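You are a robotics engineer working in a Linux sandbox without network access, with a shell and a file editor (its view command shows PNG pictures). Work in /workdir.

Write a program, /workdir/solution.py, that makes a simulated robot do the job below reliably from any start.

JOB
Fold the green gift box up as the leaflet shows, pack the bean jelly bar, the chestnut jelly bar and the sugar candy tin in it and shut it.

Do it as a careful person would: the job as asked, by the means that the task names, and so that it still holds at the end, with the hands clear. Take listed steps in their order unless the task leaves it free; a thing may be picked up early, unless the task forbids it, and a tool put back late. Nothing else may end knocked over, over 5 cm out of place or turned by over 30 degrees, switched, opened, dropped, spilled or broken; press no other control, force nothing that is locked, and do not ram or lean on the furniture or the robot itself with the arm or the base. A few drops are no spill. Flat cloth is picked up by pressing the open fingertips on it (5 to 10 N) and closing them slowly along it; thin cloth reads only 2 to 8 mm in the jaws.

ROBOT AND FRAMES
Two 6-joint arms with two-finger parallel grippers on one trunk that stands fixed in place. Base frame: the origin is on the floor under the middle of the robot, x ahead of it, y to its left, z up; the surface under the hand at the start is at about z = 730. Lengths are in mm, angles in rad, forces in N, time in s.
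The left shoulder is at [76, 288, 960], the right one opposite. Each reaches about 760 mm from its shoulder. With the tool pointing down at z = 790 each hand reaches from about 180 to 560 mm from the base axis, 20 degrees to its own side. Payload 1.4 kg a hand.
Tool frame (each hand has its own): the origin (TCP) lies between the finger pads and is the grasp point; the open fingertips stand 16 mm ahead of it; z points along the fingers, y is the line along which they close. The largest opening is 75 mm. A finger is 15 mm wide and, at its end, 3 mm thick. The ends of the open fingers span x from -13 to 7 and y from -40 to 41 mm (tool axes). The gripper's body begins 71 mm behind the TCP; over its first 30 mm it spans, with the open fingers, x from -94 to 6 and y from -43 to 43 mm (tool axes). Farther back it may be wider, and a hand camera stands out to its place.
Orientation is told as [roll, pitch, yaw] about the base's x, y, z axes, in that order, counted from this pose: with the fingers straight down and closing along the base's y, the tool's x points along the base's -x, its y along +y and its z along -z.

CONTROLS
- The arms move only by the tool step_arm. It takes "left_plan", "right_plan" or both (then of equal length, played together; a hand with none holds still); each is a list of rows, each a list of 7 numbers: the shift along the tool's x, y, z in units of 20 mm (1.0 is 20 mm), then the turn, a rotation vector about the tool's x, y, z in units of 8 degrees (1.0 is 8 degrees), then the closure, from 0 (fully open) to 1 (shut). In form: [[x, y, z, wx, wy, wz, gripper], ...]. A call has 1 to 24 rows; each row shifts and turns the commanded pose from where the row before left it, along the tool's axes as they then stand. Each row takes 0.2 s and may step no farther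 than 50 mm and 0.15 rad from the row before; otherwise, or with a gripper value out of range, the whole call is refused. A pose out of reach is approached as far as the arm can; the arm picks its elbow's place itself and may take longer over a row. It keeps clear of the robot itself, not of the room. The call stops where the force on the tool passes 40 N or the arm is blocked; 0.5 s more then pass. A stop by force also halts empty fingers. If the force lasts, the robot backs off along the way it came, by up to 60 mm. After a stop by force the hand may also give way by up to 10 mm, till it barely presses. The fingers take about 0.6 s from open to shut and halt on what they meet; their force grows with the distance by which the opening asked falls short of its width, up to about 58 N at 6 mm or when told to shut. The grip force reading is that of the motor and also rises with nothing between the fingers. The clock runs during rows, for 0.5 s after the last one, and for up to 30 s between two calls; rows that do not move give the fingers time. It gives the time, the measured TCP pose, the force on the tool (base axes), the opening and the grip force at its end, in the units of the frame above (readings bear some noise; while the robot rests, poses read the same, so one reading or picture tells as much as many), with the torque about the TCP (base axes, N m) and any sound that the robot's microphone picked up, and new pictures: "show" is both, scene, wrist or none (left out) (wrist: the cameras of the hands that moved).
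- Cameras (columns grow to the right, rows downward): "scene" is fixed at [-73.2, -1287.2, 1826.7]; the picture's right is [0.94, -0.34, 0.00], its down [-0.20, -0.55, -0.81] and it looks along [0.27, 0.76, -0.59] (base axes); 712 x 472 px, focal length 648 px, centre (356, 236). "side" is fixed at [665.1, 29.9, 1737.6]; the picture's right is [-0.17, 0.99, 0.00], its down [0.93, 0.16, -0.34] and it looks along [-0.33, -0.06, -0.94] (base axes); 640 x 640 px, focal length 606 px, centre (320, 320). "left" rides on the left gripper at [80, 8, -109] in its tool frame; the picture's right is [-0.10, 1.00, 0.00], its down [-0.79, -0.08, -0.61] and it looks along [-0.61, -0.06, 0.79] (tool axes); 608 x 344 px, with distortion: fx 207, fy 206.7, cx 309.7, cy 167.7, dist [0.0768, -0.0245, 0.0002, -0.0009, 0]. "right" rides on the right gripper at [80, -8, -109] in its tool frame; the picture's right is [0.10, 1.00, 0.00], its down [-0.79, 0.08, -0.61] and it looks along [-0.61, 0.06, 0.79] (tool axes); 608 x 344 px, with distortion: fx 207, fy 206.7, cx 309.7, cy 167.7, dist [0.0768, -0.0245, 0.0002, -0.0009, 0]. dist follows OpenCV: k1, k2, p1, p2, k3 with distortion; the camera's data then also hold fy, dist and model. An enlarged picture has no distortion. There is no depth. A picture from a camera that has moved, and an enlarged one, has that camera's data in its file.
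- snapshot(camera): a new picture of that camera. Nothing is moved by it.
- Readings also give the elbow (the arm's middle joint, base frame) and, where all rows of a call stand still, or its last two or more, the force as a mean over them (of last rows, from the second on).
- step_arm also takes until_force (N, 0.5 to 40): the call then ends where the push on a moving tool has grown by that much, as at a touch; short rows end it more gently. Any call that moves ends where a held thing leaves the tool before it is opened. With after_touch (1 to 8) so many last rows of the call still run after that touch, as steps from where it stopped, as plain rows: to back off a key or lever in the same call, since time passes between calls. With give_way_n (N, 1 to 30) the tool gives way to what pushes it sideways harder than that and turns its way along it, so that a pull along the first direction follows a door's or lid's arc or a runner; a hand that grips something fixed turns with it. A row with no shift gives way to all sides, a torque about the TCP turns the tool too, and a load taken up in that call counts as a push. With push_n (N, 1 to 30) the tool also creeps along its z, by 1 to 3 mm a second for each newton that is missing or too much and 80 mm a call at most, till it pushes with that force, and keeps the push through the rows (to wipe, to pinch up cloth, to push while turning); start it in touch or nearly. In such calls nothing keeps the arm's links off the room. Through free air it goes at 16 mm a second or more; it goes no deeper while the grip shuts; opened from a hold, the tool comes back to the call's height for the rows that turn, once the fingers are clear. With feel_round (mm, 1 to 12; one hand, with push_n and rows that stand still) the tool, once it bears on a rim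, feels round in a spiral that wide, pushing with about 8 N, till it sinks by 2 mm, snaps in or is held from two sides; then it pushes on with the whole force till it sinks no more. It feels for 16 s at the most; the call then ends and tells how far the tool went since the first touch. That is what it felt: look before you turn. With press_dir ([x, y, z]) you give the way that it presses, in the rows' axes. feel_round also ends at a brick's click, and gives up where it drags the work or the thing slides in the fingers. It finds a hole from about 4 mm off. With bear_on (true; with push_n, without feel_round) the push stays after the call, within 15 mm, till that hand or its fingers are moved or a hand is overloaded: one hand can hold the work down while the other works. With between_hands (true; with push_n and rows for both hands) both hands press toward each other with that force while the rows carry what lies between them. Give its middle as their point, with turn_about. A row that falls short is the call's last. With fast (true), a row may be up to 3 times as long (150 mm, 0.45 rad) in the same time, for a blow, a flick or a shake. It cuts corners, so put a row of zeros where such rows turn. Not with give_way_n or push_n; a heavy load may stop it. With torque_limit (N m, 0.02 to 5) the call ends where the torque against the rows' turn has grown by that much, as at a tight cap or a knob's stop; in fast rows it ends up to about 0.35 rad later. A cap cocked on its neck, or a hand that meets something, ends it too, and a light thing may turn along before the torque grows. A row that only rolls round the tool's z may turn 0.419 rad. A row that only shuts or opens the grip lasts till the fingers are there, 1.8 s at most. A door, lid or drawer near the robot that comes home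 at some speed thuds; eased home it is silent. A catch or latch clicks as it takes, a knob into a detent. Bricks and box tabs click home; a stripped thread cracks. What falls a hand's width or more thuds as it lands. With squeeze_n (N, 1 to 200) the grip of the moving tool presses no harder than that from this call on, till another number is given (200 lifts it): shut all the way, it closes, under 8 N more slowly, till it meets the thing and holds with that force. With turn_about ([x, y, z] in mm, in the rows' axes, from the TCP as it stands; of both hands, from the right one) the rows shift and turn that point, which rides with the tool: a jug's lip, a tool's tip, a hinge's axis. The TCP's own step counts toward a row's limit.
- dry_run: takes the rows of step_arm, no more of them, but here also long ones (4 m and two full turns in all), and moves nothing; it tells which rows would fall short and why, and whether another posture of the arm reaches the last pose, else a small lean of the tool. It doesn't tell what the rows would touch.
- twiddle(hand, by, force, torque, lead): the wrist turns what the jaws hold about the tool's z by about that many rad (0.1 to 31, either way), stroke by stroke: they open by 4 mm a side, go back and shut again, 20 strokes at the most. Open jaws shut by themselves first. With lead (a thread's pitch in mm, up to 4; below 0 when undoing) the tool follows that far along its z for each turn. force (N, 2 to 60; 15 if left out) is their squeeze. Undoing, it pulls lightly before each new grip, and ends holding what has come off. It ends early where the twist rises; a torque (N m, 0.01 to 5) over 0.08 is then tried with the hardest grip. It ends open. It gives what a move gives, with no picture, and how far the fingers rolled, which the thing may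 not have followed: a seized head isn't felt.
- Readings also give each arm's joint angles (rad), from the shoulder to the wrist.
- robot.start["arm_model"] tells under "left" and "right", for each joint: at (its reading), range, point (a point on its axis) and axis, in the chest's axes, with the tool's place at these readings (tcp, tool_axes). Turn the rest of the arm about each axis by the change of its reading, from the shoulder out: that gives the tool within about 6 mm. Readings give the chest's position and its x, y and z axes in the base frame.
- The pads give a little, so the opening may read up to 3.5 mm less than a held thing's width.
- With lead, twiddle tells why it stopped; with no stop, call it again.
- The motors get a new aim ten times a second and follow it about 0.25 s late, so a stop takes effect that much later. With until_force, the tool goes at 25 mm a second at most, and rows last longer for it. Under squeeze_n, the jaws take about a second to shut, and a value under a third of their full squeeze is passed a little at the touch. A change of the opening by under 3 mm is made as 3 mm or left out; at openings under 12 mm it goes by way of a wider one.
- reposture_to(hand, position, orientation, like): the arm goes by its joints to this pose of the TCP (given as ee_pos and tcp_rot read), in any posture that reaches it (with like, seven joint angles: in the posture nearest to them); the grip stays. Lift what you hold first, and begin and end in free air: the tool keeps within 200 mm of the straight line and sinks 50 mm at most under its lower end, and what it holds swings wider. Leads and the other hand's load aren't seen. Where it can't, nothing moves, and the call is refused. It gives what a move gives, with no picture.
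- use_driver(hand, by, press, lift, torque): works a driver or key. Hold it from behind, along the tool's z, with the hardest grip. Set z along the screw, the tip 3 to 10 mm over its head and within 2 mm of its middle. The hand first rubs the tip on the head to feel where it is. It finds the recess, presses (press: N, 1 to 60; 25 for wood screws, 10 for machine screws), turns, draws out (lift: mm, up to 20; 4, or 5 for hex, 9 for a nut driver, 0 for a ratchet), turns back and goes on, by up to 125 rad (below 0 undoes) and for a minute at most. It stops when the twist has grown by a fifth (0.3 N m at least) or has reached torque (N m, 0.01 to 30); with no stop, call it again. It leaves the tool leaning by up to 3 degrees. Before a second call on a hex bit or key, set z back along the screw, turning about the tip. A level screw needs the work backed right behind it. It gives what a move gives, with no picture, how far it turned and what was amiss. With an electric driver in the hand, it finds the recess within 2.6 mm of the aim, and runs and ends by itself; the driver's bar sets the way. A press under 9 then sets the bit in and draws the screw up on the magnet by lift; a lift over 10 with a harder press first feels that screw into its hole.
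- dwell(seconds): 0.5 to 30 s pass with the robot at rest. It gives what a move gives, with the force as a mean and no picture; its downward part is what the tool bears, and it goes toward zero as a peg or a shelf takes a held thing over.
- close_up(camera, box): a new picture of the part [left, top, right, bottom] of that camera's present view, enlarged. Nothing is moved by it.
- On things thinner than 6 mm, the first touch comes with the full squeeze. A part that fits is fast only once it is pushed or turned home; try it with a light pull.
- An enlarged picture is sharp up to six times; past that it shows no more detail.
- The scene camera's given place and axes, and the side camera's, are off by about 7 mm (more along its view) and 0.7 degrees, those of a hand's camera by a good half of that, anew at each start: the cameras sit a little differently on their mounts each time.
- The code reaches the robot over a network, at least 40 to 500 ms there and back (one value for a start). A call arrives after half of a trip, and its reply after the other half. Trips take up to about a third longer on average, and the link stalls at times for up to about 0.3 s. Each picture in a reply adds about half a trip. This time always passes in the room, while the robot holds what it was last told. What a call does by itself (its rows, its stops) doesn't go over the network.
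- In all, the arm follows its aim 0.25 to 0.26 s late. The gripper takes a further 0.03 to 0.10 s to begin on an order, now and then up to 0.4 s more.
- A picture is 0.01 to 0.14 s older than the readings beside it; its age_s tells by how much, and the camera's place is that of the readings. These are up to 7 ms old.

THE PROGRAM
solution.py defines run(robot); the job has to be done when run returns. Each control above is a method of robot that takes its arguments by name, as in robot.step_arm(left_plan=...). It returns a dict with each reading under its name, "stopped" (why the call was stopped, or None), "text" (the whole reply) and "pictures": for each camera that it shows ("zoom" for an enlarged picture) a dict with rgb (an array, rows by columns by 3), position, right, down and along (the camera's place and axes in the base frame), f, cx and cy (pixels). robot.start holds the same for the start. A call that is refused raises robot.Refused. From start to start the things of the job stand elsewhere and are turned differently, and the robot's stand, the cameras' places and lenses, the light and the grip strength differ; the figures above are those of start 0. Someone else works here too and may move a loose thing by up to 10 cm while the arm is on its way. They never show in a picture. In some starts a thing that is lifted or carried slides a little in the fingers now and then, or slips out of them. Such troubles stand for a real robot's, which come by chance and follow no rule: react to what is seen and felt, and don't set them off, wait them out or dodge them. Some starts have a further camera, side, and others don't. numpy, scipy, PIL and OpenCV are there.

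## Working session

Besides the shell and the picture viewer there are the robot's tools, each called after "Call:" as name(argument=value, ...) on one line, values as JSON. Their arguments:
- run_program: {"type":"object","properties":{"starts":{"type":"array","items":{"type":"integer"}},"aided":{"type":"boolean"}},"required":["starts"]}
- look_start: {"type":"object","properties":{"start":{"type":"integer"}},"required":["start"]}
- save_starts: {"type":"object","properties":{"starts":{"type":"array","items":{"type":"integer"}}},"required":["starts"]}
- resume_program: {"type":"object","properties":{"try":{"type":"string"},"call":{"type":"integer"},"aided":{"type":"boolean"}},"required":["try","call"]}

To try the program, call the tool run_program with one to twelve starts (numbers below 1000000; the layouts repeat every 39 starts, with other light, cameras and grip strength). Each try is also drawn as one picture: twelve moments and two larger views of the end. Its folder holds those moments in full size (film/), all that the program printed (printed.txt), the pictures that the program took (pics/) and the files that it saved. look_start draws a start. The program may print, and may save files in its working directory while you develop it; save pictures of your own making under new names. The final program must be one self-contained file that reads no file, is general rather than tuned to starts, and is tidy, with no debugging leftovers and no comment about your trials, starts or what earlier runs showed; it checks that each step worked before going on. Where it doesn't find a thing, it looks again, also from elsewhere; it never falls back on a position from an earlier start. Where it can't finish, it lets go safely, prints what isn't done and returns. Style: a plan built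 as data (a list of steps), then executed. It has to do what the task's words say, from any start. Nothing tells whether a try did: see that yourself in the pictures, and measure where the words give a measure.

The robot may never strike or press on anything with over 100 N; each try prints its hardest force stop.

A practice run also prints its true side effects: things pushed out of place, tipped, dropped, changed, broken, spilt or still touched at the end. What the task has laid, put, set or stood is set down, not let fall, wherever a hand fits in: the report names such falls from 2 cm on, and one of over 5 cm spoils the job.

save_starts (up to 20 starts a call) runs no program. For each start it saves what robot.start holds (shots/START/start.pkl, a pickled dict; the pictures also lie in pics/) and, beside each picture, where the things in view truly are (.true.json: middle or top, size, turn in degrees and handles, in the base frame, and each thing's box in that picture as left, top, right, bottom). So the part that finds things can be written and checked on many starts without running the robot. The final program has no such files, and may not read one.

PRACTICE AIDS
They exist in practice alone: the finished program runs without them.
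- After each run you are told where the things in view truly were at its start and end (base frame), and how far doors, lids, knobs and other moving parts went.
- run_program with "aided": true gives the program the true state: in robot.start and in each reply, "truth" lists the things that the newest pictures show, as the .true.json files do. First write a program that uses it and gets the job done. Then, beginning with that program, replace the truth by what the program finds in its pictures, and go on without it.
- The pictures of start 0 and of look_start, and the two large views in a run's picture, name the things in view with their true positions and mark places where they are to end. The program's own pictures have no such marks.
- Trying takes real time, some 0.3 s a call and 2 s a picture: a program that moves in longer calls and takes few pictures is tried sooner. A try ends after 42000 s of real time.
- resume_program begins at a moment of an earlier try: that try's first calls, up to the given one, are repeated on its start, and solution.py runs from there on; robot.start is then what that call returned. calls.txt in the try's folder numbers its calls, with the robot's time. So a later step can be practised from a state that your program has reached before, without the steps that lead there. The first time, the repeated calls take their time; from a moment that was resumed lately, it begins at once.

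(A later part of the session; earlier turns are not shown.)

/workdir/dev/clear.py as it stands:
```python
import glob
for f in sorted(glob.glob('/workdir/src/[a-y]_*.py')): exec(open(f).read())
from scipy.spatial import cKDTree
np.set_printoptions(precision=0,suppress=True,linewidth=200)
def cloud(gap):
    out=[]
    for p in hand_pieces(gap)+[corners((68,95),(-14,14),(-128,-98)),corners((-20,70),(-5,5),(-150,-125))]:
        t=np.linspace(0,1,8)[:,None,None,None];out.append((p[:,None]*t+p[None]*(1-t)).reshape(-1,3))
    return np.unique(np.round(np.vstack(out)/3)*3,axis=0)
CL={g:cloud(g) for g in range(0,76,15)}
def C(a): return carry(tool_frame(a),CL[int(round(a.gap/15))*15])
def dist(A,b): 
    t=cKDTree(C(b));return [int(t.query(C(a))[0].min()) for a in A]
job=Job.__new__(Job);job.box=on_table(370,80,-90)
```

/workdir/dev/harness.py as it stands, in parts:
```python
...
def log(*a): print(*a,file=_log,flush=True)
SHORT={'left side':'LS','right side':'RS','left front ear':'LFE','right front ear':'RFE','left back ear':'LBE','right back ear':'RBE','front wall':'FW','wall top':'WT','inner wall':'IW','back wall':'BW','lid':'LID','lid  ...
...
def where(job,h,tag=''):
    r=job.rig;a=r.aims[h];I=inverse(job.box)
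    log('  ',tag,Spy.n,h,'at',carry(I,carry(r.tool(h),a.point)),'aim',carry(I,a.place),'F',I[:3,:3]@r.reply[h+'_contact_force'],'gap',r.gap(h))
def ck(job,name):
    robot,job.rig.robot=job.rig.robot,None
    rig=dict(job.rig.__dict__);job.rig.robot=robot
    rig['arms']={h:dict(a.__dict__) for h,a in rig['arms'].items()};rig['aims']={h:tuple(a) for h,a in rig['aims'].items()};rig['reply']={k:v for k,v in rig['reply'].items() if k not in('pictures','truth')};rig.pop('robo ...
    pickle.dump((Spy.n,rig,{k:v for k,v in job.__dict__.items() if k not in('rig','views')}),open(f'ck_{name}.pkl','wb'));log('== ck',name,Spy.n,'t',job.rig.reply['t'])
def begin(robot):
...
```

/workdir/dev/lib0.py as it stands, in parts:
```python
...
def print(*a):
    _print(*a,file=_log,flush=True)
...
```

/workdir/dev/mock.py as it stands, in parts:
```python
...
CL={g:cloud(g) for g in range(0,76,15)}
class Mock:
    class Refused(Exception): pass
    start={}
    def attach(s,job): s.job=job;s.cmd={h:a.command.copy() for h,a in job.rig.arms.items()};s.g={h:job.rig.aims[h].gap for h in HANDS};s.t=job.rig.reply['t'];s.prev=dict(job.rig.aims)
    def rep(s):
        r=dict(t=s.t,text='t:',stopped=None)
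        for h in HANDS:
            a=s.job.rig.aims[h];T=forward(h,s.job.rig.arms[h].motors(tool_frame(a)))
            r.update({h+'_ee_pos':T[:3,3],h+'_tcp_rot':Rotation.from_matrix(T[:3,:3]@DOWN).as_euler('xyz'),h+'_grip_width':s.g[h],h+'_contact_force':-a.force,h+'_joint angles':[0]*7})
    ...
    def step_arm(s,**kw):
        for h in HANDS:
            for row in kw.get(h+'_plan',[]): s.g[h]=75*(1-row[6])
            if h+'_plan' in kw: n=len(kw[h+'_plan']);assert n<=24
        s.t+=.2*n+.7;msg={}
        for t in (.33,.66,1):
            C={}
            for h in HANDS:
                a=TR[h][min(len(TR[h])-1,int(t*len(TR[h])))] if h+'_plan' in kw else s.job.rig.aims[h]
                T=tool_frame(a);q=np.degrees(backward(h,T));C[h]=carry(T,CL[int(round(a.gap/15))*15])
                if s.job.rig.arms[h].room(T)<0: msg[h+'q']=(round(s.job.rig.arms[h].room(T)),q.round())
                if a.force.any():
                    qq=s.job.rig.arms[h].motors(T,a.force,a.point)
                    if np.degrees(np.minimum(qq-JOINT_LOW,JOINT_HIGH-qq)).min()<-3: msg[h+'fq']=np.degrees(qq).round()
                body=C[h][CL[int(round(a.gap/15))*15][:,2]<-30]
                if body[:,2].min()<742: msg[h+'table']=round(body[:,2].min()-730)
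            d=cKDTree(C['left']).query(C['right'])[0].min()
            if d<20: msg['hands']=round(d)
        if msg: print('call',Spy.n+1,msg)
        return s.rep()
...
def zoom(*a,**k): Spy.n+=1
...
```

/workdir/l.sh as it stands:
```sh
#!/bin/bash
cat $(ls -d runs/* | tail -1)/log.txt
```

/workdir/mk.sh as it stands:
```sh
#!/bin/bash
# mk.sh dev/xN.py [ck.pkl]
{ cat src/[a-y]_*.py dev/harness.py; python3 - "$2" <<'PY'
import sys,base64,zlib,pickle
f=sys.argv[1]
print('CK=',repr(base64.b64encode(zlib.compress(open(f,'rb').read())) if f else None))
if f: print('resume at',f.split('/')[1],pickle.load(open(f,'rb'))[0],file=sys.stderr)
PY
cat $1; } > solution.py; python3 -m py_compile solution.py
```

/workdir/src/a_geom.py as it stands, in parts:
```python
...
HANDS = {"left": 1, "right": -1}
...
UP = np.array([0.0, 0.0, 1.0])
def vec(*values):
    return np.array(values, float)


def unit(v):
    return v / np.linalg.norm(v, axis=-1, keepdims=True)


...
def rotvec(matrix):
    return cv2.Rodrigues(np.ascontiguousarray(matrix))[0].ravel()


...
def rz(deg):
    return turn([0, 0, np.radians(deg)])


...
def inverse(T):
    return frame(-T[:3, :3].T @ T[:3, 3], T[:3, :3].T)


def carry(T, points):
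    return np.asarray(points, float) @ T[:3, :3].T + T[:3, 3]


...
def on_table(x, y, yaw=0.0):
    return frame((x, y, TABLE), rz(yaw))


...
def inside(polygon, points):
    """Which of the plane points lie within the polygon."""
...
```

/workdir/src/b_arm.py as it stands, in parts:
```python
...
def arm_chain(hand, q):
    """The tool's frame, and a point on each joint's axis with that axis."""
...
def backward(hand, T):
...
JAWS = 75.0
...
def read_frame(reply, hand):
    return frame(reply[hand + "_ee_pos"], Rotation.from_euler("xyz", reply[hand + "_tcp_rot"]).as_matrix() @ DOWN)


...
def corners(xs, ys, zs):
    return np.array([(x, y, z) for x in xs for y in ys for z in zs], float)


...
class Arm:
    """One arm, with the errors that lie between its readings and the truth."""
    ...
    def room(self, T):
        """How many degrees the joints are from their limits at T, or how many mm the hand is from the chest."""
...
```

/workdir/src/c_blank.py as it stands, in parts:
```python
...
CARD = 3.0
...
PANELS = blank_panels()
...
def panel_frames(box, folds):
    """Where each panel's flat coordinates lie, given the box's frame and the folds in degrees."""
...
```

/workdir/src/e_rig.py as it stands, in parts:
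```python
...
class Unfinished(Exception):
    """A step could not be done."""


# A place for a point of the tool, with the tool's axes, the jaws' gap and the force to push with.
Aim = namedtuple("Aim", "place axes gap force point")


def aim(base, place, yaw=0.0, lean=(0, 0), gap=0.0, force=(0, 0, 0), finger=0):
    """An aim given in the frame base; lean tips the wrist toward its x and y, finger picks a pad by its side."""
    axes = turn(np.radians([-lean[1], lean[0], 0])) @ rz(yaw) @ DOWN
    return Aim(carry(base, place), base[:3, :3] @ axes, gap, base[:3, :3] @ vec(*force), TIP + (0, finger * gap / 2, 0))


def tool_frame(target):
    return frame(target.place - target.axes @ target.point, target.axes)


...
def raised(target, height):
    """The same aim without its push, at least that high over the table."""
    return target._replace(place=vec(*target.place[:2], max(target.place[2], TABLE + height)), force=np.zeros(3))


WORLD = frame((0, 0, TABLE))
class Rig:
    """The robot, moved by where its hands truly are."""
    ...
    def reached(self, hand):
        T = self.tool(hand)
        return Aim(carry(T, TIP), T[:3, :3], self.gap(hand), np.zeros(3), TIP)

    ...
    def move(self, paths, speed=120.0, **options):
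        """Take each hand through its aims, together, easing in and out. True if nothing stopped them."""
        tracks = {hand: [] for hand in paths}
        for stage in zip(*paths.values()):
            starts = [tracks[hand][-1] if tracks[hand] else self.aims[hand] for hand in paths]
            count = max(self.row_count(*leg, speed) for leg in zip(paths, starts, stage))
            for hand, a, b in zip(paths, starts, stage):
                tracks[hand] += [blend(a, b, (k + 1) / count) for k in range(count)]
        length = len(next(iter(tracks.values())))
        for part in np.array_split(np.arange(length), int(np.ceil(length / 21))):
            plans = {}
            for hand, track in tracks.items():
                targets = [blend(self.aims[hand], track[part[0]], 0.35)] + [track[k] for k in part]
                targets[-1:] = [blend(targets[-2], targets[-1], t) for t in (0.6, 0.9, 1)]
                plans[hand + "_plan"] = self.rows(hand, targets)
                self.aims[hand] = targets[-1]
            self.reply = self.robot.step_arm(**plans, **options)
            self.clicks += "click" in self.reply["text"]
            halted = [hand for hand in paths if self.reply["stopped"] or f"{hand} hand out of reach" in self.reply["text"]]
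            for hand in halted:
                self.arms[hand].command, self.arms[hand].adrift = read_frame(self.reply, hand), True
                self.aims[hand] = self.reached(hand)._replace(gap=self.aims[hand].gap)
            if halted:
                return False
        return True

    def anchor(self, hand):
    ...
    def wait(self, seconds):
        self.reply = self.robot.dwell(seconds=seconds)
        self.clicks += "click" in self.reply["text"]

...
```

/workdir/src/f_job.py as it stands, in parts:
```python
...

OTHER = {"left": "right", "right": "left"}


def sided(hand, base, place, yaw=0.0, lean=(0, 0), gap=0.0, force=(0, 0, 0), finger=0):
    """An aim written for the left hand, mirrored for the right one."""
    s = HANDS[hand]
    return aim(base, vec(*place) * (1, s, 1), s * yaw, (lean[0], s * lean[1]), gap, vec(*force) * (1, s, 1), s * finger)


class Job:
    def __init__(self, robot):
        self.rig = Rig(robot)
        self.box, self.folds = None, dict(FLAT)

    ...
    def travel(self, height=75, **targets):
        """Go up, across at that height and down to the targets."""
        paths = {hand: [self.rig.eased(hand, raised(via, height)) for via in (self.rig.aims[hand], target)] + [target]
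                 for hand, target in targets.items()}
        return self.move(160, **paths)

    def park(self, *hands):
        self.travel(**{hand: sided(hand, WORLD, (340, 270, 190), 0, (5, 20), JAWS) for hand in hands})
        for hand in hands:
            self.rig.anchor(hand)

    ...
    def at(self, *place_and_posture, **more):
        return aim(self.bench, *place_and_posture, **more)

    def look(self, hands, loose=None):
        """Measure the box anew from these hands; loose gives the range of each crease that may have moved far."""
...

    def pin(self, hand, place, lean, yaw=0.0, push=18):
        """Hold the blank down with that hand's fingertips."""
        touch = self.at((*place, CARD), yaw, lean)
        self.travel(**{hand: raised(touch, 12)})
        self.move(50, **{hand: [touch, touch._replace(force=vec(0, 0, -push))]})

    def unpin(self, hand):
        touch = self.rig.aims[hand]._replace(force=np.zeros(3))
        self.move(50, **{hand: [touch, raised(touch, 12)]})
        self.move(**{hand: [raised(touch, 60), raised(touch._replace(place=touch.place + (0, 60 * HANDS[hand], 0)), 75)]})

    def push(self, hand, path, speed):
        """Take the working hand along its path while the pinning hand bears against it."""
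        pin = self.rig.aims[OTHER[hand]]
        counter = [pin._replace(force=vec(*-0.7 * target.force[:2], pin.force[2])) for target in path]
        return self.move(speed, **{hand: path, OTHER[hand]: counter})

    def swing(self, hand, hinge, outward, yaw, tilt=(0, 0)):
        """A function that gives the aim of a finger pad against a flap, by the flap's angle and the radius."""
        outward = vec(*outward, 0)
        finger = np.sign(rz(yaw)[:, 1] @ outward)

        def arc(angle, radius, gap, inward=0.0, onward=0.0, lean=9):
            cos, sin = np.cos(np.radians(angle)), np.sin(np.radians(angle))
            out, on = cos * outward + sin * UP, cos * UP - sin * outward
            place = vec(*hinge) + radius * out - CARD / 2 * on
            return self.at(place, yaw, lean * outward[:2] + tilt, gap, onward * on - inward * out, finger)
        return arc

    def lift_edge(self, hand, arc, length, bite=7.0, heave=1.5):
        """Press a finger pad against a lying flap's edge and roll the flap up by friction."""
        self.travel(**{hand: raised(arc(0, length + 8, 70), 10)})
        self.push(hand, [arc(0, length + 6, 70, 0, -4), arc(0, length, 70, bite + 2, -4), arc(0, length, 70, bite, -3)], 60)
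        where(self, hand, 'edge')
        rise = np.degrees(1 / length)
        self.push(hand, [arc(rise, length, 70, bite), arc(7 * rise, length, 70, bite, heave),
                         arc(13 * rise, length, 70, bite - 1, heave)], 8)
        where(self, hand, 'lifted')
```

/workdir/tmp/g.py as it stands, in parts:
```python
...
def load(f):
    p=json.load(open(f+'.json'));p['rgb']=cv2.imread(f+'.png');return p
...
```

```bash
cd /workdir
python3 - <<'E'
import re
s=open('src/e_rig.py').read()
s=s.replace('''    """A step could not be done."""
''','''    """A step could not be done."""


class Halted(Exception):
    """A move was cut short."""
''')
s=s.replace('''easing in and out. True if nothing stopped them."""''','''easing in and out."""''')
s=s.replace('''            halted = [hand for hand in paths if self.reply["stopped"] or f"{hand} hand out of reach" in self.reply["text"]]
            for hand in halted:
                self.arms[hand].command, self.arms[hand].adrift = read_frame(self.reply, hand), True
                self.aims[hand] = self.reached(hand)._replace(gap=self.aims[hand].gap)
            if halted:
                return False
        return True
''','''            if self.reply["stopped"] or "out of reach" in self.reply["text"]:
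                raise Halted(self.reply["stopped"] or "a pose was out of reach")
''')
open('src/e_rig.py','w').write(s)
s=open('src/f_job.py').read()
s=s[:s.index('    def pin(self')]
s+='''    def pin(self, hand, place, lean, yaw=0.0, push=18):
        """Hold the blank down with that hand's fingertips."""
        touch = self.at((*place, CARD), yaw, lean)
        self.travel(**{hand: raised(touch, 12)})
        self.move(50, **{hand: [touch, touch._replace(force=vec(0, 0, -push))]})

    def unpin(self, hand):
        touch = self.rig.aims[hand]._replace(force=np.zeros(3))
        self.move(50, **{hand: [touch, raised(touch, 12)]})
        self.move(**{hand: [raised(touch, 60), raised(touch._replace(place=touch.place + (0, 60 * HANDS[hand], 0)), 75)]})

    def push(self, hand, path, speed, **options):
        """Take the working hand along its path while the pinning hand bears against it."""
        pin = self.rig.aims[OTHER[hand]]
        counter = [pin._replace(force=vec(*-0.55 * target.force[:2], pin.force[2])) for target in path]
        self.move(speed, options, **{hand: path, OTHER[hand]: counter})

    def pad(self, flap, out, up, lean=0.0, gap=JAWS, force=(0, 0), tilt=0.0, finger=1):
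        """An aim for the outer (1) or inner (-1) finger pad, so far out from a flap's crease and up from the table."""
        outward = vec(*flap.outward, 0)
        side = finger * np.sign(rz(flap.yaw)[:, 1] @ outward)
        return self.at(vec(*flap.hinge, up) + out * outward, flap.yaw, lean * outward[:2] + (0, tilt * HANDS[flap.hand]),
                       gap, force[0] * outward + force[1] * UP, side)

    def prise(self, flap, press=20, squeeze=10, angle=38):
        """With one fingertip pressed on the card, pinch a lying flap's edge with the other and tip the hand."""
        inset = JAWS - flap.length - 2

        def pose(fold, lean=0.0, out=0.0, up=0.0, push=press):
            edge = inset + flap.length * np.exp(1j * np.radians(fold)) - 1j * CARD
            return self.pad(flap, out - inset, CARD + up, lean - np.angle(edge, deg=True), abs(edge), (0, -push), finger=-1)

        def reach(*poses, gap, speed, **options):
            self.move(speed, options, **{flap.hand: [target._replace(gap=gap) for target in poses]})

        self.travel(**{flap.hand: pose(0, 1.1, 4, 8, 0)._replace(gap=JAWS)})
        reach(pose(0, 1.1, 4, 0.5, 0), pose(0, 1.1, 0, -0.5, 0), pose(0, 1.1), gap=JAWS, speed=20)
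        self.rig.aims[flap.hand] = self.rig.aims[flap.hand]._replace(gap=0)
        reach(*(pose(0, lean) for lean in np.arange(1.1, -1.6, -0.2)), gap=0, speed=40, squeeze_n=squeeze)
        where(self, flap.hand, 'bite')
        reach(*(pose(fold) for fold in np.linspace(3, angle, 20)), gap=0, speed=40)
        where(self, flap.hand, 'prised')
        self.rig.aims[flap.hand] = self.rig.aims[flap.hand]._replace(gap=JAWS)
        reach(pose(angle / 2, push=press / 2), pose(angle / 2, push=0), pose(angle / 2, up=15, push=0), gap=JAWS, speed=40)

    def sweep(self, flap, start, end, hold=0):
        """Put a finger under a flap that stands at start and fold it to end, while the other hand pins."""
        lean, radius = flap.lean, flap.length - 12

        def pose(fold, clear=0.0, load=1.0):
            along = np.exp(1j * np.radians(fold))
            lever = flap.length if fold < 90 - lean else radius
            tip = (lever - 1j * CARD / 2) * along + 1j * CARD / 2
            if fold < 90 - lean:
                tip -= min(tip.imag - 2.5, 12) * np.exp(1j * np.radians(90 - lean))
            rise = np.radians(min(90 - fold, lean + 5))
            force = load * flap.torque * np.clip((fold - start + 3) / 13, 0, 1) / (lever * np.sin(np.radians(fold) + rise))
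            return self.pad(flap, tip.real + clear, tip.imag, lean, 42, (-force * np.cos(rise), force * np.sin(rise)), flap.tilt)

        self.travel(**{flap.hand: raised(pose(start, 10, 0), 10)})
        self.push(flap.hand, [pose(start, 8, 0)] + [pose(fold) for fold in np.linspace(start, min(end, 60), 12)], 30)
        where(self, flap.hand, '60');zoom(self)
        self.push(flap.hand, [pose(fold) for fold in np.linspace(65, end, 16)], 30)
        where(self, flap.hand, 'end');zoom(self)
        if hold:
            self.rig.wait(hold)
        back = min(end, 100)
        self.push(flap.hand, [pose(fold, 0, load) for fold, load in zip(np.linspace(end, back, 4), (0.8, 0.6, 0.5, 0.4))]
                  + [pose(back - 25, 8, 0), raised(pose(back - 25, 12, 0), flap.length + 15)], 60)

    def tuck(self, hand, name, end, hold=0):
        """Swing a standing ear inward with the closed fingers, while the other hand pins."""
        u, v = np.sign(PANELS[name][1][:2])
        lean = (-3, 12 * HANDS[hand])

        def pose(fold, clear=0.0, force=1.6):
            T = inverse(self.bench) @ panel_frames(self.box, {**self.folds, name: fold})[name]
            outward = unit(vec(*-T[:2, 2], 0))
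            place = carry(T, (u * 90, v * 107, 0)) + outward * (np.abs(outward) @ (8, 4, 0) + clear)
            return self.at(place, 0, lean, 0, -force * outward)

        start = self.folds[name]
        self.travel(60, **{hand: pose(start, 10, 0)})
        self.push(hand, [pose(fold) for fold in np.linspace(start, end, 18)], 40)
        where(self, hand, 'end');zoom(self)
        if hold:
            self.rig.wait(hold)
        self.push(hand, [pose(end - 20, 0, 1), pose(100, 0, 0), pose(80, 4, 0), raised(pose(80, 4, 0), 60)], 60)


'''
s=s.replace('''OTHER = {"left": "right", "right": "left"}
''','''OTHER = {"left": "right", "right": "left"}

# How a lying flap is worked, in the bench frame; torque is what its crease resists with, in N mm.
Flap = namedtuple("Flap", "hand hinge outward length torque yaw lean tilt")
FLAPS = {
    "right side": Flap("left", (-81.5, 30), (-1, 0), 41.2, 150, -90, 18, 20),
    "left side": Flap("left", (81.5, 30), (1, 0), 41.2, 150, -90, 12, 20),
    "front wall": Flap("left", (0, 59.1), (0, 1), 87.2, 230, 0, 20, 0),
    "right lid wing": Flap("right", (-77, -170), (-1, 0), 33, 130, 90, 18, 28),
    "left lid wing": Flap("right", (77, -170), (1, 0), 33, 130, 90, 12, 28),
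    "lid flap": Flap("right", (0, -208.7), (0, -1), 32.6, 190, 0, 20, 0),
}
''')
open('src/f_job.py','w').write(s)
s=open('dev/mock.py').read()
s=s.replace('''            d=cKDTree''','''                fr=panel_frames(s.job.box,s.job.folds);body=C[h][CL[int(round(a.gap/15))*15][:,2]<-12]
                d,k=cKDTree(np.vstack([carry(fr[n],P) for n,P in PTS.items()])).query(body)
                if d.min()<8: msg[h+' '+OWN[k[d.argmin()]]]=(round(d.min()),carry(inverse(T),body[d.argmin()]).round())
            d=cKDTree''')
s=s.replace('class Mock:','''_g=corners(np.arange(-150,242,3),np.arange(-123,124,3),[1.5]);PTS={n:_g[inside(p[3],_g[:,:2])] for n,p in PANELS.items()};OWN=[SHORT.get(n,n) for n,P in PTS.items() for _ in P]
class Mock:''')
open('dev/mock.py','w').write(s)
E
cat > dev/x9.py <<'E'
MOCK=lambda job:type(job.rig.robot._r).__name__=='Mock'
def lk(job,hand,name,guess,rng):
    job.folds[name]=guess;job.look([hand],{name:rng})
def run(robot):
    job=begin(robot);rig=job.rig
    job.park('right');job.look(['left'])
    for name in ('right side','left side'):
        f=FLAPS[name]
        for k in range(3):
            job.prise(f);job.travel(60,left=job.pad(f,50,60,0,42,tilt=10));lk(job,'left',name,14,(0,40))
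            if job.folds[name]>9: break
    ck(job,'prised')
    job.pin('right',(0,-25),(0,-38))
    for name in ('right side','left side'):
        f=FLAPS[name]
        job.sweep(f,job.folds[name],145,8);lk(job,'left',name,80,(0,120))
    ck(job,'sides')
    for name in ('left front ear','right front ear'):
        job.tuck('left',name,150,3);lk(job,'left',name,80,(0,120))
    job.travel(left=job.at((0,90,75),0,(0,30)));job.unpin('right');job.pin('left',(-15,5),(0,22))
    for name in ('left back ear','right back ear'):
        job.tuck('right',name,150,3);lk(job,'right',name,80,(0,120))
    job.unpin('left');job.look(HANDS)
    ck(job,'ears')
E
./mk.sh dev/x9.py runs/022_start17/ck_placed.pkl; python3 dev/mock.py
```

```text
call 84 {'hands': 18}
call 86 {'leftq': (-23, array([-52.,  15., 153., -14.,   4., -34.]))}
call 87 {'leftq': (-3, array([-48.,  14., 149., -11.,   2., -38.]))}
call 108 {'leftq': (-29, array([-23.,  16., 141.,  14.,  -9.,  28.]))}
call 119 {'rightq': (-12, array([ 29.,  71.,  40.,  61.,  10., -26.]))}
call 120 {'hands': 12}
call 125 {'rightq': (-12, array([ 44.,  31., 116.,  22.,   7., -41.]))}
call 126 {'hands': 13}
mock ok t=316resume at 022_start17 67
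```

```bash
cd /workdir; cat > tmp/q.py <<'E'
exec(open('/workdir/dev/clear.py').read())
import pickle
n,rig,d=pickle.load(open('/workdir/runs/022_start17/ck_placed.pkl','rb'))
arms={}
for h in HANDS:
    a=Arm.__new__(Arm);a.__dict__.update(rig['arms'][h]);arms[h]=a;print(h,np.round(np.degrees(a.errors[:6]),1).tolist(),a.errors[6:9]);a.errors*=0
for x in (370,385,400,415,430):
  for y in (80,120):
    job.box=on_table(x,y,-90);out=[]
    for name in ('right side','left side','right lid wing','left lid wing'):
        f=FLAPS[name]
        out.append(max([l for l in range(-10,45) if arms[f.hand].room(tool_frame(job.pad(f,f.length+6,2.5,l,64,tilt=f.tilt)))>0] or [-99]))
    print(x,y,out)
E
python3 tmp/q.py; grep -h -i "robot itself\|own body\|clear of" runs/*/log.txt runs/*/printed.txt | cut -c1-250 | head
```

```text
left [0.9, 0.1, 0.4, 7.6, -1.2, 0.5] [18.  2. -6.]
right [-0.4, 0.3, 0.5, -1.4, 0.6, -2.2] [-18.  -2.   4.]
370 80 [14, 21, 18, 25]
370 120 [14, 22, 18, 24]
385 80 [18, 19, 22, 22]
385 120 [18, 20, 22, 21]
400 80 [22, 16, 26, 20]
400 120 [22, 17, 26, 18]
415 80 [27, 13, 30, 17]
415 120 [27, 15, 30, 14]
430 80 [31, 10, 35, 14]
430 120 [31, 12, 35, 11]
```

```bash
cd /workdir; sed -i 's/-90, 18, 20)/-90, 15, 22)/; s/-90, 12, 20)/-90, 15, 22)/; s/90, 18, 28)/90, 15, 28)/; s/90, 12, 28)/90, 15, 28)/; s/tip.imag, lean, 42,/tip.imag, lean, 64,/' src/f_job.py
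sed -i "s/job.pin('left',(-15,5),(0,22))/job.pin('left',(-30,15),(0,24))/; s/job.pad(f,50,60,0,42,tilt=10)/job.pad(f,50,60,0,64,tilt=10)/; s/job.pin('right',(0,-25),(0,-38))/job.pin('right',(0,-25),(-4,-38))/" dev/x9.py
sed -i 's/lean = (-3, 12 \* HANDS\[hand\])/lean = (-2 - 12 * v, 14 * HANDS[hand])/' src/f_job.py
./mk.sh dev/x9.py runs/022_start17/ck_placed.pkl; python3 dev/mock.py
```

```text
call 86 {'leftq': (-3, array([-47.,  14., 151., -12.,  -2., -38.]))}
call 108 {'leftq': (-1, array([-18.,  27., 129.,  28., -17.,  22.]))}
call 126 {'hands': 16}
mock ok t=316resume at 022_start17 67
```

Call:
resume_program(try="022_start17", call=67, aided=true)

```text
start 17: the program crashed; ended at 256 s after 31 calls; force stops 0; side effects: none; picture: runs/030_start17/film.png
truly, at the start (base frame, mm): green gift box middle [393.0, 41.0, 731.0], turned -78.0 degrees; bean jelly bar middle [400.0, 340.0, 739.0], turned -83.0 degrees; green gift box inside top [394.0, 41.0, 733.0], turned -78.0 degrees; chestnut jelly bar middle [511.0, 240.0, 739.0], turned -125.0 degrees; sugar candy tin middle [324.0, -154.0, 739.0], turned -108.0 degrees; green gift box inner wall middle [268.0, 15.0, 731.0], turned to -0.0 degrees (shut 90.0, open 0.0); green gift box wall top middle [291.0, 20.0, 731.0], turned to -0.0 degrees (shut 90.0, open 0.0); green gift box front wall middle [315.0, 25.0, 731.0], turned to -0.0 degrees (shut 90.0, open 0.0); green gift box right front ear middle [333.0, -75.0, 731.0], turned to -0.0 degrees (shut 90.0, open 0.0); green gift box left side middle [372.0, 141.0, 731.0], turned to 0.0 degrees (shut 90.0, open 0.0); green gift box left back ear middle [450.0, 157.0, 731.0], turned to 0.0 degrees (shut 90.0, open 0.0);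 green gift box left front ear middle [293.0, 124.0, 731.0], turned to -0.0 degrees (shut 90.0, open 0.0); green gift box right side middle [413.0, -59.0, 731.0], turned to 0.0 degrees (shut 90.0, open 0.0); green gift box left lid wing middle [528.0, 162.0, 731.0], turned to 0.0 degrees (shut 90.0, open 0.0); green gift box back wall middle [471.0, 57.0, 731.0], turned to -0.0 degrees (shut 90.0, open 0.0); green gift box right back ear middle [491.0, -43.0, 731.0], turned to 0.0 degrees (shut 90.0, open 0.0)
truly, at the end (base frame, mm): green gift box middle [390.0, 77.0, 732.0], turned -176.0 degrees; bean jelly bar middle [400.0, 340.0, 739.0], turned -83.0 degrees; green gift box inside top [390.0, 75.0, 733.0], turned -176.0 degrees; chestnut jelly bar middle [511.0, 240.0, 739.0], turned -125.0 degrees; sugar candy tin middle [312.0, -158.0, 739.0], turned -107.0 degrees; green gift box back wall middle [395.0, -3.0, 732.0], turned to -0.0 degrees (shut 90.0, open 0.0); green gift box left side middle [492.0, 84.0, 732.0], turned to 0.6 degrees (shut 90.0, open 0.0); green gift box left front ear middle [486.0, 165.0, 732.0], turned to 0.1 degrees (shut 90.0, open 0.0); green gift box right side middle [288.0, 70.0, 733.0], turned to 3.2 degrees (shut 90.0, open 0.0); green gift box left back ear middle [497.0, 5.0, 732.0], turned to 0.0 degrees (shut 90.0, open 0.0); green gift box right back ear middle [294.0, -9.0, 733.0], turned to 0.0 degrees (shut 90.0, open 0.0); green gift box front wall middle [384.0, 156.0, 732.0], turned to 0.1 degrees (shut 90.0, open 0.0); green gift box lid middle [401.0, -77.0, 731.0], turned to 0.0 degrees (shut 90.0, open 0.0); green gift box wall top middle [383.0, 180.0, 732.0], turned to -0.0 degrees (shut 90.0, open 0.0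); green gift box inner wall middle [381.0, 204.0, 732.0], turned to 0.0 degrees (shut 90.0, open 0.0); green gift box left lid wing middle [492.0, -73.0, 732.0], turned to 0.1 degrees (shut 90.0, open 0.0)
truly, parts that move: green gift box inner wall turns from 90 (shut) to 0 (open) degrees: -0 at the start, -0 to -0 on the way, 0 at the end; green gift box wall top turns from 90 (shut) to 0 (open) degrees: -0 at the start, -0 to -0 on the way, -0 at the end; green gift box front wall turns from 90 (shut) to 0 (open) degrees: -0 at the start, -0 to 0.1 on the way, 0.1 at the end; green gift box right front ear turns from 90 (shut) to 0 (open) degrees: -0 at the start, -0 to -0 on the way, 0 at the end; green gift box left side turns from 90 (shut) to 0 (open) degrees: 0 at the start, 0 to 3.5 on the way, 0.6 at the end; green gift box left back ear turns from 90 (shut) to 0 (open) degrees: 0 at the start, 0 to 0 on the way, 0 at the end; green gift box left front ear turns from 90 (shut) to 0 (open) degrees: -0 at the start, -0 to 0.1 on the way, 0.1 at the end; green gift box right side turns from 90 (shut) to 0 (open) degrees: 0 at the start, 0 to 3.4 on the way, 3.2 at the end
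Traceback (most recent call last):
  File "solution.py", line 992, in run
    job.pin('right',(0,-25),(-4,-38))
    ~~~~~~~^^^^^^^^^^^^^^^^^^^^^^^^^^
  File "solution.py", line 828, in pin
    self.travel(**{hand: raised(touch, 12)})
    ~~~~~~~~~~~^^^^^^^^^^^^^^^^^^^^^^^^^^^^^
  File "solution.py", line 753, in travel
    return self.move(160, **paths)
           ~~~~~~~~~^^^^^^^^^^^^^^
  File "solution.py", line 747, in move
    return self.rig.move(paths, speed, **(options or {}))
           ~~~~~~~~~~~~~^^^^^^^^^^^^^^^^^^^^^^^^^^^^^^^^^
  File "solution.py", line 685, in move
    raise Halted(self.reply["stopped"] or "a pose was out of reach")
<run_path>.Halted: a pose was out of reach
```

```bash
cd /workdir; ./l.sh | cut -c1-260
```

```text
  look 69 hit 222/4 box [371.9  77.5 730. ] [ -0.    0.  -85.9] ([388.0, 79.0, 732.0], -86.0, 0) 
   bite 72 left at [-28.8 -54.8  -0.3] aim [-30.  -49.7   3. ] F [-0.4 -2.2 20.1] gap 65.9
   prised 73 left at [-26.8 -41.6  -7.4] aim [-30.  -49.7   3. ] F [-1.8 -0.4 11.6] gap 21.1
  look 76 hit 189/11 box [371.8  75.3 730.1] [  0.   -0.1 -85.9] ([386.0, 78.0, 732.0], -86.0, 0) LS3(0) RS9(3)
   bite 79 left at [-27.6  50.3  -3.7] aim [-30.   49.7   2.8] F [ 0.1  0.7 17.1] gap 70.1
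   prised 80 left at [-28.6  32.4  -8.4] aim [-30.   49.7   2.8] F [ 2.9 -0.3 15.7] gap 19.2
  look 83 hit 193/12 box [374.   77.4 729.8] [ -0.   -0.1 -86.2] ([388.0, 78.0, 732.0], -86.0, 0) RS3(3)
   bite 86 left at [-29.1  49.7  -3.1] aim [-30.   49.7   3.2] F [ 0.1  1.  17.5] gap 70.6
   prised 87 left at [-29.9  30.1  -8.4] aim [-30.   49.7   3.2] F [-1.2 -2.  16.2] gap 16.6
  look 90 hit 191/12 box [376.1  78.8 729.9] [ -0.   -0.1 -86.3] ([390.0, 78.0, 732.0], -86.0, 0) FW-3(0) RS2(3)
   bite 93 left at [-28.6  50.6  -3.2] aim [-30.   49.7   3.1] F [ 0.2  0.9 17.2] gap 68.2
   prised 94 left at [-29.3  32.5  -8.4] aim [-30.   49.7   3.1] F [ 2.7  0.6 14.4] gap 17.3
  look 97 hit 193/13 box [376.5  78.2 729.9] [ -0.   -0.  -86.2] ([390.0, 77.0, 732.0], -86.0, 0) FW-3(0) LS3(1) RS1(3)
== ck prised 97 t 251.2
   !! 98 right hand out of reach, approached as far as the arm can: row 16 (row 16: the arm would meet the other arm; short by 9.0 mm and 0.0 rad)
```

```bash
cd /workdir
python3 - <<'E'
s=open('src/f_job.py').read()
a=s.index('    def prise(');b=s.index('    def sweep(')
s=s[:a]+'''    def heave(self, lever, angle, bite=7.0, follow=0.8, speed=45):
        """Press a finger pad against a lying edge and lift it by friction about a crease that the other hand pins."""
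        def pose(fold, inward, onward, clear=0.0):
            along = np.exp(1j * np.radians(fold))
            tip, force = (lever.length + clear - 1j * CARD / 2) * along + 1j * CARD / 2, complex(-inward, onward) * along
            return self.pad(lever, tip.real, tip.imag, lever.lean - follow * fold, 64, (force.real, force.imag), lever.tilt)

        load = lever.torque / lever.length
        self.travel(**{lever.hand: raised(pose(0, 0, 0, 6), 10)})
        self.push(lever.hand, [pose(0, 0, -3, 4), pose(0, bite + 1, -4), pose(0, bite, -3)], 40)
        where(self, lever.hand, 'bite')
        self.push(lever.hand, [pose(0.3, bite, 0), pose(1, bite, 0), pose(3, bite, 0.3), pose(13, bite, load), pose(angle, bite, load)], speed)
        where(self, lever.hand, 'up');zoom(self)
        self.push(lever.hand, [pose(angle / 3, bite, 0), pose(angle / 3, 0, 0), pose(angle / 3, 0, 0, 20)], 80)

'''+s[b:]
open('src/f_job.py','w').write(s)
s=open('dev/mock.py').read()
s=s.replace("for t in (.33,.66,1):","for t in np.linspace(.1,1,10):").replace("if d<20: msg['hands']=round(d)","if d<30: msg['hands']=min(msg.get('hands',99),round(d))")
open('dev/mock.py','w').write(s)
E
cat > dev/x9.py <<'E'
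def run(robot):
    job=begin(robot);rig=job.rig
    job.park(*HANDS);job.look(['left'])
    for bite,follow,lean,angle in ((7,.8,8,25),(5,.8,8,28),(7,.4,8,32),(4,.4,8,36),(9,.8,8,40),(6,0,8,44)):
        f=Flap('left',(81.5,10),(-1,0),204.2,240,-90,lean,3)
        job.travel(left=job.pad(f,190,80,0,64,tilt=10));job.look(['left'],{'left side':(0,30)})
        job.pin('right',(106,10),(-8,-25))
        log('trial',bite,follow,lean,angle)
        job.heave(f,angle,bite,follow)
        job.unpin('right')
    job.travel(left=job.pad(f,190,80,0,64,tilt=10));job.look(['left'],{'left side':(0,30)})
    ck(job,'one')
E
./mk.sh dev/x9.py runs/022_start17/ck_placed.pkl; python3 dev/mock.py | head -20
```

```text
call 72 {'hands': 2, 'rightq': (-12, array([ 36.,  74.,  42.,  44.,  17., -35.]))}
call 73 {'rightq': (-12, array([ 36.,  75.,  42.,  43.,  17., -35.])), 'hands': 26, 'rightfq': array([ 35.,  97.,  17.,  63.,   9., -30.])}
call 74 {'rightq': (-12, array([ 36.,  75.,  42.,  43.,  17., -35.])), 'rightfq': array([ 35.,  97.,  17.,  63.,   9., -30.]), 'hands': 26}
call 75 {'rightq': (-12, array([ 36.,  75.,  42.,  43.,  17., -35.])), 'rightfq': array([ 36.,  97.,  18.,  68.,  11., -30.])}
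call 76 {'rightq': (-12, array([ 36.,  75.,  42.,  43.,  17., -35.])), 'rightfq': array([ 36.,  97.,  18.,  68.,  11., -30.]), 'hands': 5}
call 78 {'rightq': (-12, array([ 36.,  75.,  42.,  43.,  17., -35.])), 'rightfq': array([ 35.,  97.,  17.,  63.,   9., -30.]), 'hands': 5}
call 79 {'rightq': (-12, array([ 36.,  74.,  42.,  44.,  17., -35.])), 'rightfq': array([ 35.,  90.,  14.,  59.,  15., -31.])}
call 80 {'rightq': (-12, array([ 36.,  70.,  38.,  51.,  17., -35.]))}
call 81 {'hands': 23}
call 83 {'hands': 2, 'rightq': (-12, array([ 36.,  74.,  42.,  44.,  17., -35.]))}
call 84 {'rightq': (-12, array([ 36.,  75.,  42.,  43.,  17., -35.])), 'hands': 26, 'rightfq': array([ 35.,  97.,  17.,  63.,   9., -30.])}
call 85 {'rightq': (-12, array([ 36.,  75.,  42.,  43.,  17., -35.])), 'rightfq': array([ 35.,  97.,  17.,  63.,   9., -30.]), 'hands': 26}
call 86 {'rightq': (-12, array([ 36.,  75.,  42.,  43.,  17., -35.])), 'rightfq': array([ 36.,  97.,  18.,  67.,  10., -30.])}
call 87 {'rightq': (-12, array([ 36.,  75.,  42.,  43.,  17., -35.])), 'rightfq': array([ 36.,  97.,  18.,  67.,  10., -30.]), 'hands': 3}
call 89 {'rightq': (-12, array([ 36.,  75.,  42.,  43.,  17., -35.])), 'rightfq': array([ 35.,  97.,  17.,  63.,   9., -30.]), 'hands': 4}
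call 90 {'rightq': (-12, array([ 36.,  74.,  42.,  44.,  17., -35.])), 'rightfq': array([ 35.,  90.,  14.,  59.,  15., -31.])}
call 91 {'rightq': (-12, array([ 36.,  70.,  38.,  51.,  17., -35.]))}
call 92 {'hands': 23}
call 94 {'hands': 2, 'rightq': (-12, array([ 36.,  74.,  42.,  44.,  17., -35.]))}
call 95 {'rightq': (-12, array([ 36.,  75.,  42.,  43.,  17., -35.])), 'hands': 26, 'rightfq': array([ 35.,  97.,  17.,  63.,   9., -30.])}resume at 022_start17 67
```

```bash
cd /workdir; cat > dev/x10.py <<'E'
def run(robot):
    job=begin(robot);rig=job.rig
    job.park(*HANDS)
    job.move(left=[rig.aims['left']._replace(gap=64)],right=[rig.aims['right']._replace(gap=0)])
    rng=np.random.default_rng(1);out=[]
    def rows(h,Ts,gap):
        cur=rig.arms[h].command;R=[]
        for T in Ts:
            st=inverse(cur)@T;cur=T;R.append(np.r_[st[:3,3]/20,np.degrees(rotvec(st[:3,:3]))/8,1-gap/75].tolist())
        return R
    while len(out)<220:
        pr=aim(WORLD,(rng.uniform(330,400),-20,10),rng.choice([0,0,90,-70,rng.uniform(-80,120)]),(rng.uniform(-15,15),rng.uniform(-45,0)))
        yaw,lean=rng.choice([0,-90,-90,rng.uniform(-120,80)]),(rng.uniform(-15,15),rng.uniform(0,35))
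        x,z=pr.place[0]+rng.uniform(-80,80),rng.choice([10,10,rng.uniform(10,90)])
        L=[tool_frame(aim(WORLD,(x,y,z),yaw,lean,64)) for y in np.linspace(170,-60,24)]
        if min(rig.arms['left'].room(T) for T in L[::4])<3 or rig.arms['right'].room(tool_frame(pr))<3: continue
        try: r=robot.dry_run(left_plan=rows('left',L,64),right_plan=rows('right',[tool_frame(pr)]*24,0))
        except robot.Refused as e: log('refused',e);out.append(None);continue
        if len(out)<2: log(r['text'][:1500],list(r))
        out.append((L,tool_frame(pr),r['text']))
    pickle.dump(out,open('probe.pkl','wb'))
E
./mk.sh dev/x10.py runs/022_start17/ck_placed.pkl
```

```text
resume at 022_start17 67
```

Call:
resume_program(try="022_start17", call=67)

```text
start 17: the program ran to its end; ended at 199 s after 222 calls; force stops 0; side effects: none; picture: runs/031_start17/film.png
truly, at the start (base frame, mm): green gift box middle [393.0, 41.0, 731.0], turned -78.0 degrees; bean jelly bar middle [400.0, 340.0, 739.0], turned -83.0 degrees; green gift box inside top [394.0, 41.0, 733.0], turned -78.0 degrees; chestnut jelly bar middle [511.0, 240.0, 739.0], turned -125.0 degrees; sugar candy tin middle [324.0, -154.0, 739.0], turned -108.0 degrees; green gift box inner wall middle [268.0, 15.0, 731.0], turned to -0.0 degrees (shut 90.0, open 0.0); green gift box wall top middle [291.0, 20.0, 731.0], turned to -0.0 degrees (shut 90.0, open 0.0); green gift box front wall middle [315.0, 25.0, 731.0], turned to -0.0 degrees (shut 90.0, open 0.0); green gift box right front ear middle [333.0, -75.0, 731.0], turned to -0.0 degrees (shut 90.0, open 0.0); green gift box left side middle [372.0, 141.0, 731.0], turned to 0.0 degrees (shut 90.0, open 0.0); green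 gift box left back ear middle [450.0, 157.0, 731.0], turned to 0.0 degrees (shut 90.0, open 0.0); green gift box left front ear middle [293.0, 124.0, 731.0], turned to -0.0 degrees (shut 90.0, open 0.0); green gift box right side middle [413.0, -59.0, 731.0], turned to 0.0 degrees (shut 90.0, open 0.0); green gift box left lid wing middle [528.0, 162.0, 731.0], turned to 0.0 degrees (shut 90.0, open 0.0); green gift box back wall middle [471.0, 57.0, 731.0], turned to -0.0 degrees (shut 90.0, open 0.0); green gift box right back ear middle [491.0, -43.0, 731.0], turned to 0.0 degrees (shut 90.0, open 0.0)
truly, at the end (base frame, mm): green gift box middle [388.0, 79.0, 732.0], turned -176.0 degrees; bean jelly bar middle [400.0, 340.0, 739.0], turned -83.0 degrees; green gift box inside top [388.0, 77.0, 733.0], turned -176.0 degrees; chestnut jelly bar middle [511.0, 240.0, 739.0], turned -125.0 degrees; sugar candy tin middle [312.0, -158.0, 739.0], turned -107.0 degrees; green gift box inner wall middle [378.0, 205.0, 732.0], turned to 0.0 degrees (shut 90.0, open 0.0); green gift box wall top middle [380.0, 182.0, 732.0], turned to -0.0 degrees (shut 90.0, open 0.0); green gift box front wall middle [382.0, 158.0, 732.0], turned to -0.0 degrees (shut 90.0, open 0.0); green gift box lid flap middle [405.0, -145.0, 732.0], turned to 0.0 degrees (shut 90.0, open 0.0); green gift box right front ear middle [280.0, 152.0, 732.0], turned to 0.0 degrees (shut 90.0, open 0.0); green gift box left front ear middle [483.0, 168.0, 732.0], turned to 0.0 degrees (shut 90.0, open 0.0); green gift box right lid wing middle [308.0, -85.0, 732.0], turned to 0.1 degrees (shut 90.0, open 0.0); green gift box lid middle [400.0, -75.0, 732.0], turned to 0.0 degrees (shut 90.0, open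 0.0); green gift box right side middle [286.0, 71.0, 732.0], turned to 0.0 degrees (shut 90.0, open 0.0); green gift box left side middle [490.0, 86.0, 732.0], turned to 0.0 degrees (shut 90.0, open 0.0); green gift box left lid wing middle [491.0, -71.0, 732.0], turned to 0.1 degrees (shut 90.0, open 0.0)
truly, parts that move: green gift box inner wall turns from 90 (shut) to 0 (open) degrees: -0 at the start, -0 to -0 on the way, 0 at the end; green gift box wall top turns from 90 (shut) to 0 (open) degrees: -0 at the start, -0 to -0 on the way, -0 at the end; green gift box front wall turns from 90 (shut) to 0 (open) degrees: -0 at the start, -0 to -0 on the way, -0 at the end; green gift box right front ear turns from 90 (shut) to 0 (open) degrees: -0 at the start, -0 to -0 on the way, 0 at the end; green gift box left side turns from 90 (shut) to 0 (open) degrees: 0 at the start, 0 to 0 on the way, 0 at the end; green gift box left back ear turns from 90 (shut) to 0 (open) degrees: 0 at the start, 0 to 0 on the way, 0 at the end; green gift box left front ear turns from 90 (shut) to 0 (open) degrees: -0 at the start, -0 to -0 on the way, 0 at the end; green gift box right side turns from 90 (shut) to 0 (open) degrees: 0 at the start, 0 to 0 on the way, 0 at the end
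```

```bash
cd /workdir; ./l.sh | cut -c1-700
```

```text
left hand would fall short: row 21, 22, 23, 24 (row 21: the arm would meet the other arm; short by 13.0 mm and 0.0 rad; another posture of the arm reaches the last pose) ['stopped', 'text', 'left hand would fall short', 'pictures']
left hand would fall short: row 17, 18, 19, 20, 21, 22, 23, 24 (row 17: the arm would meet the other arm; short by 12.0 mm and 0.0 rad; another posture of the arm reaches the last pose) ['stopped', 'text', 'left hand would fall short', 'pictures']
```

```bash
cd /workdir; cat > tmp/q.py <<'E'
exec(open('/workdir/dev/clear.py').read())
import pickle,re
D=[d for d in pickle.load(open('runs/031_start17/probe.pkl','rb')) if d]
res=[];CL[64]=cloud(64)
for L,R,t in D:
    m=re.search(r'left hand would fall short.*?\(row (\d+): the arm would meet the other',t)
    if not m: continue
    k=int(m[1])-1
    if k<1: continue
    A,B=carry(L[k],CL[64]),carry(R,CL[0]);d,i=cKDTree(B).query(A);j=d.argmin()
    res.append((d.min(),CL[64][j],CL[0][i[j]],L[k],R))
res.sort(key=lambda r:-r[0])
print(len(res),len(D),np.percentile([r[0] for r in res],[0,10,25,50,75,90,100]))
for r in res[:22]: 
    pl=arm_chain('left',backward('left',r[3]))[1];pr=arm_chain('right',backward('right',r[4]))[1]
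    print(round(r[0]),r[1],r[2],'wrists',round(np.linalg.norm(pl[4]-pr[4])),'cuffs',round(np.linalg.norm(pl[3]-pr[3])))
import collections;print(collections.Counter(re.sub(r'[\d.,]+ ?','',t)[:130] for _,_,t in D).most_common(6))
E
python3 tmp/q.py
```

```text
183 220 [ 0.  0.  1.  1.  2.  3. 35.]
35 [-93.  -6. -63.] [-21.  45. -63.] wrists 134 cuffs 140
35 [  6.  45. -24.] [-93. -45. -63.] wrists 231 cuffs 250
23 [-12.  33.   6.] [-93.  45. -63.] wrists 186 cuffs 203
20 [-93.  45. -63.] [ -39.   30. -144.] wrists 148 cuffs 150
19 [-93.   6. -63.] [-21.  45. -63.] wrists 129 cuffs 131
16 [-90.  60. -75.] [ -12.   30. -144.] wrists 166 cuffs 165
16 [-93.   6. -63.] [ -75.  -30. -129.] wrists 164 cuffs 181
13 [-93.  18. -63.] [ -93.  -45. -102.] wrists 160 cuffs 181
11 [ -3. -36.  18.] [  6.  45. -63.] wrists 149 cuffs 154
10 [ 6. 36. 18.] [ -6. -45. -63.] wrists 168 cuffs 174
9 [-93. -30. -63.] [  6.  45. -84.] wrists 135 cuffs 142
7 [-93.  30. -63.] [-93. -45. -63.] wrists 126 cuffs 132
5 [-93.  30. -69.] [-93. -18. -90.] wrists 140 cuffs 160
4 [  6. -48. -66.] [-21.  45. -72.] wrists 122 cuffs 119
4 [-93.   6. -63.] [ -51.   45. -102.] wrists 132 cuffs 133
4 [-93.   6. -63.] [ -12.   21. -114.] wrists 144 cuffs 156
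4 [-93.  -6. -63.] [ -93.  -45. -102.] wrists 145 cuffs 164
3 [-63. -39. -69.] [ -36.   45. -102.] wrists 135 cuffs 133
3 [-36. -45. -75.] [-51. -45. -63.] wrists 130 cuffs 151
3 [-93.  45. -63.] [-63.  30. -75.] wrists 138 cuffs 151
3 [-69.  33. -57.] [-21.  45. -90.] wrists 140 cuffs 146
3 [-30.  48. -33.] [-81.  45. -96.] wrists 142 cuffs 161
[('left hand would fall short: row (row : the arm would meet the other arm; short by mm and rad; another posture of the arm reaches t', 177), ('every row is in reach', 34), ('left hand would fall short: row (row : the arm would meet the other arm; short by mm and rad; no clear posture reaches the last po', 7), ('left hand would fall short: row (row : joint at its end (is at the shoulder); short by mm and rad; no clear posture reaches the la', 2)]
```

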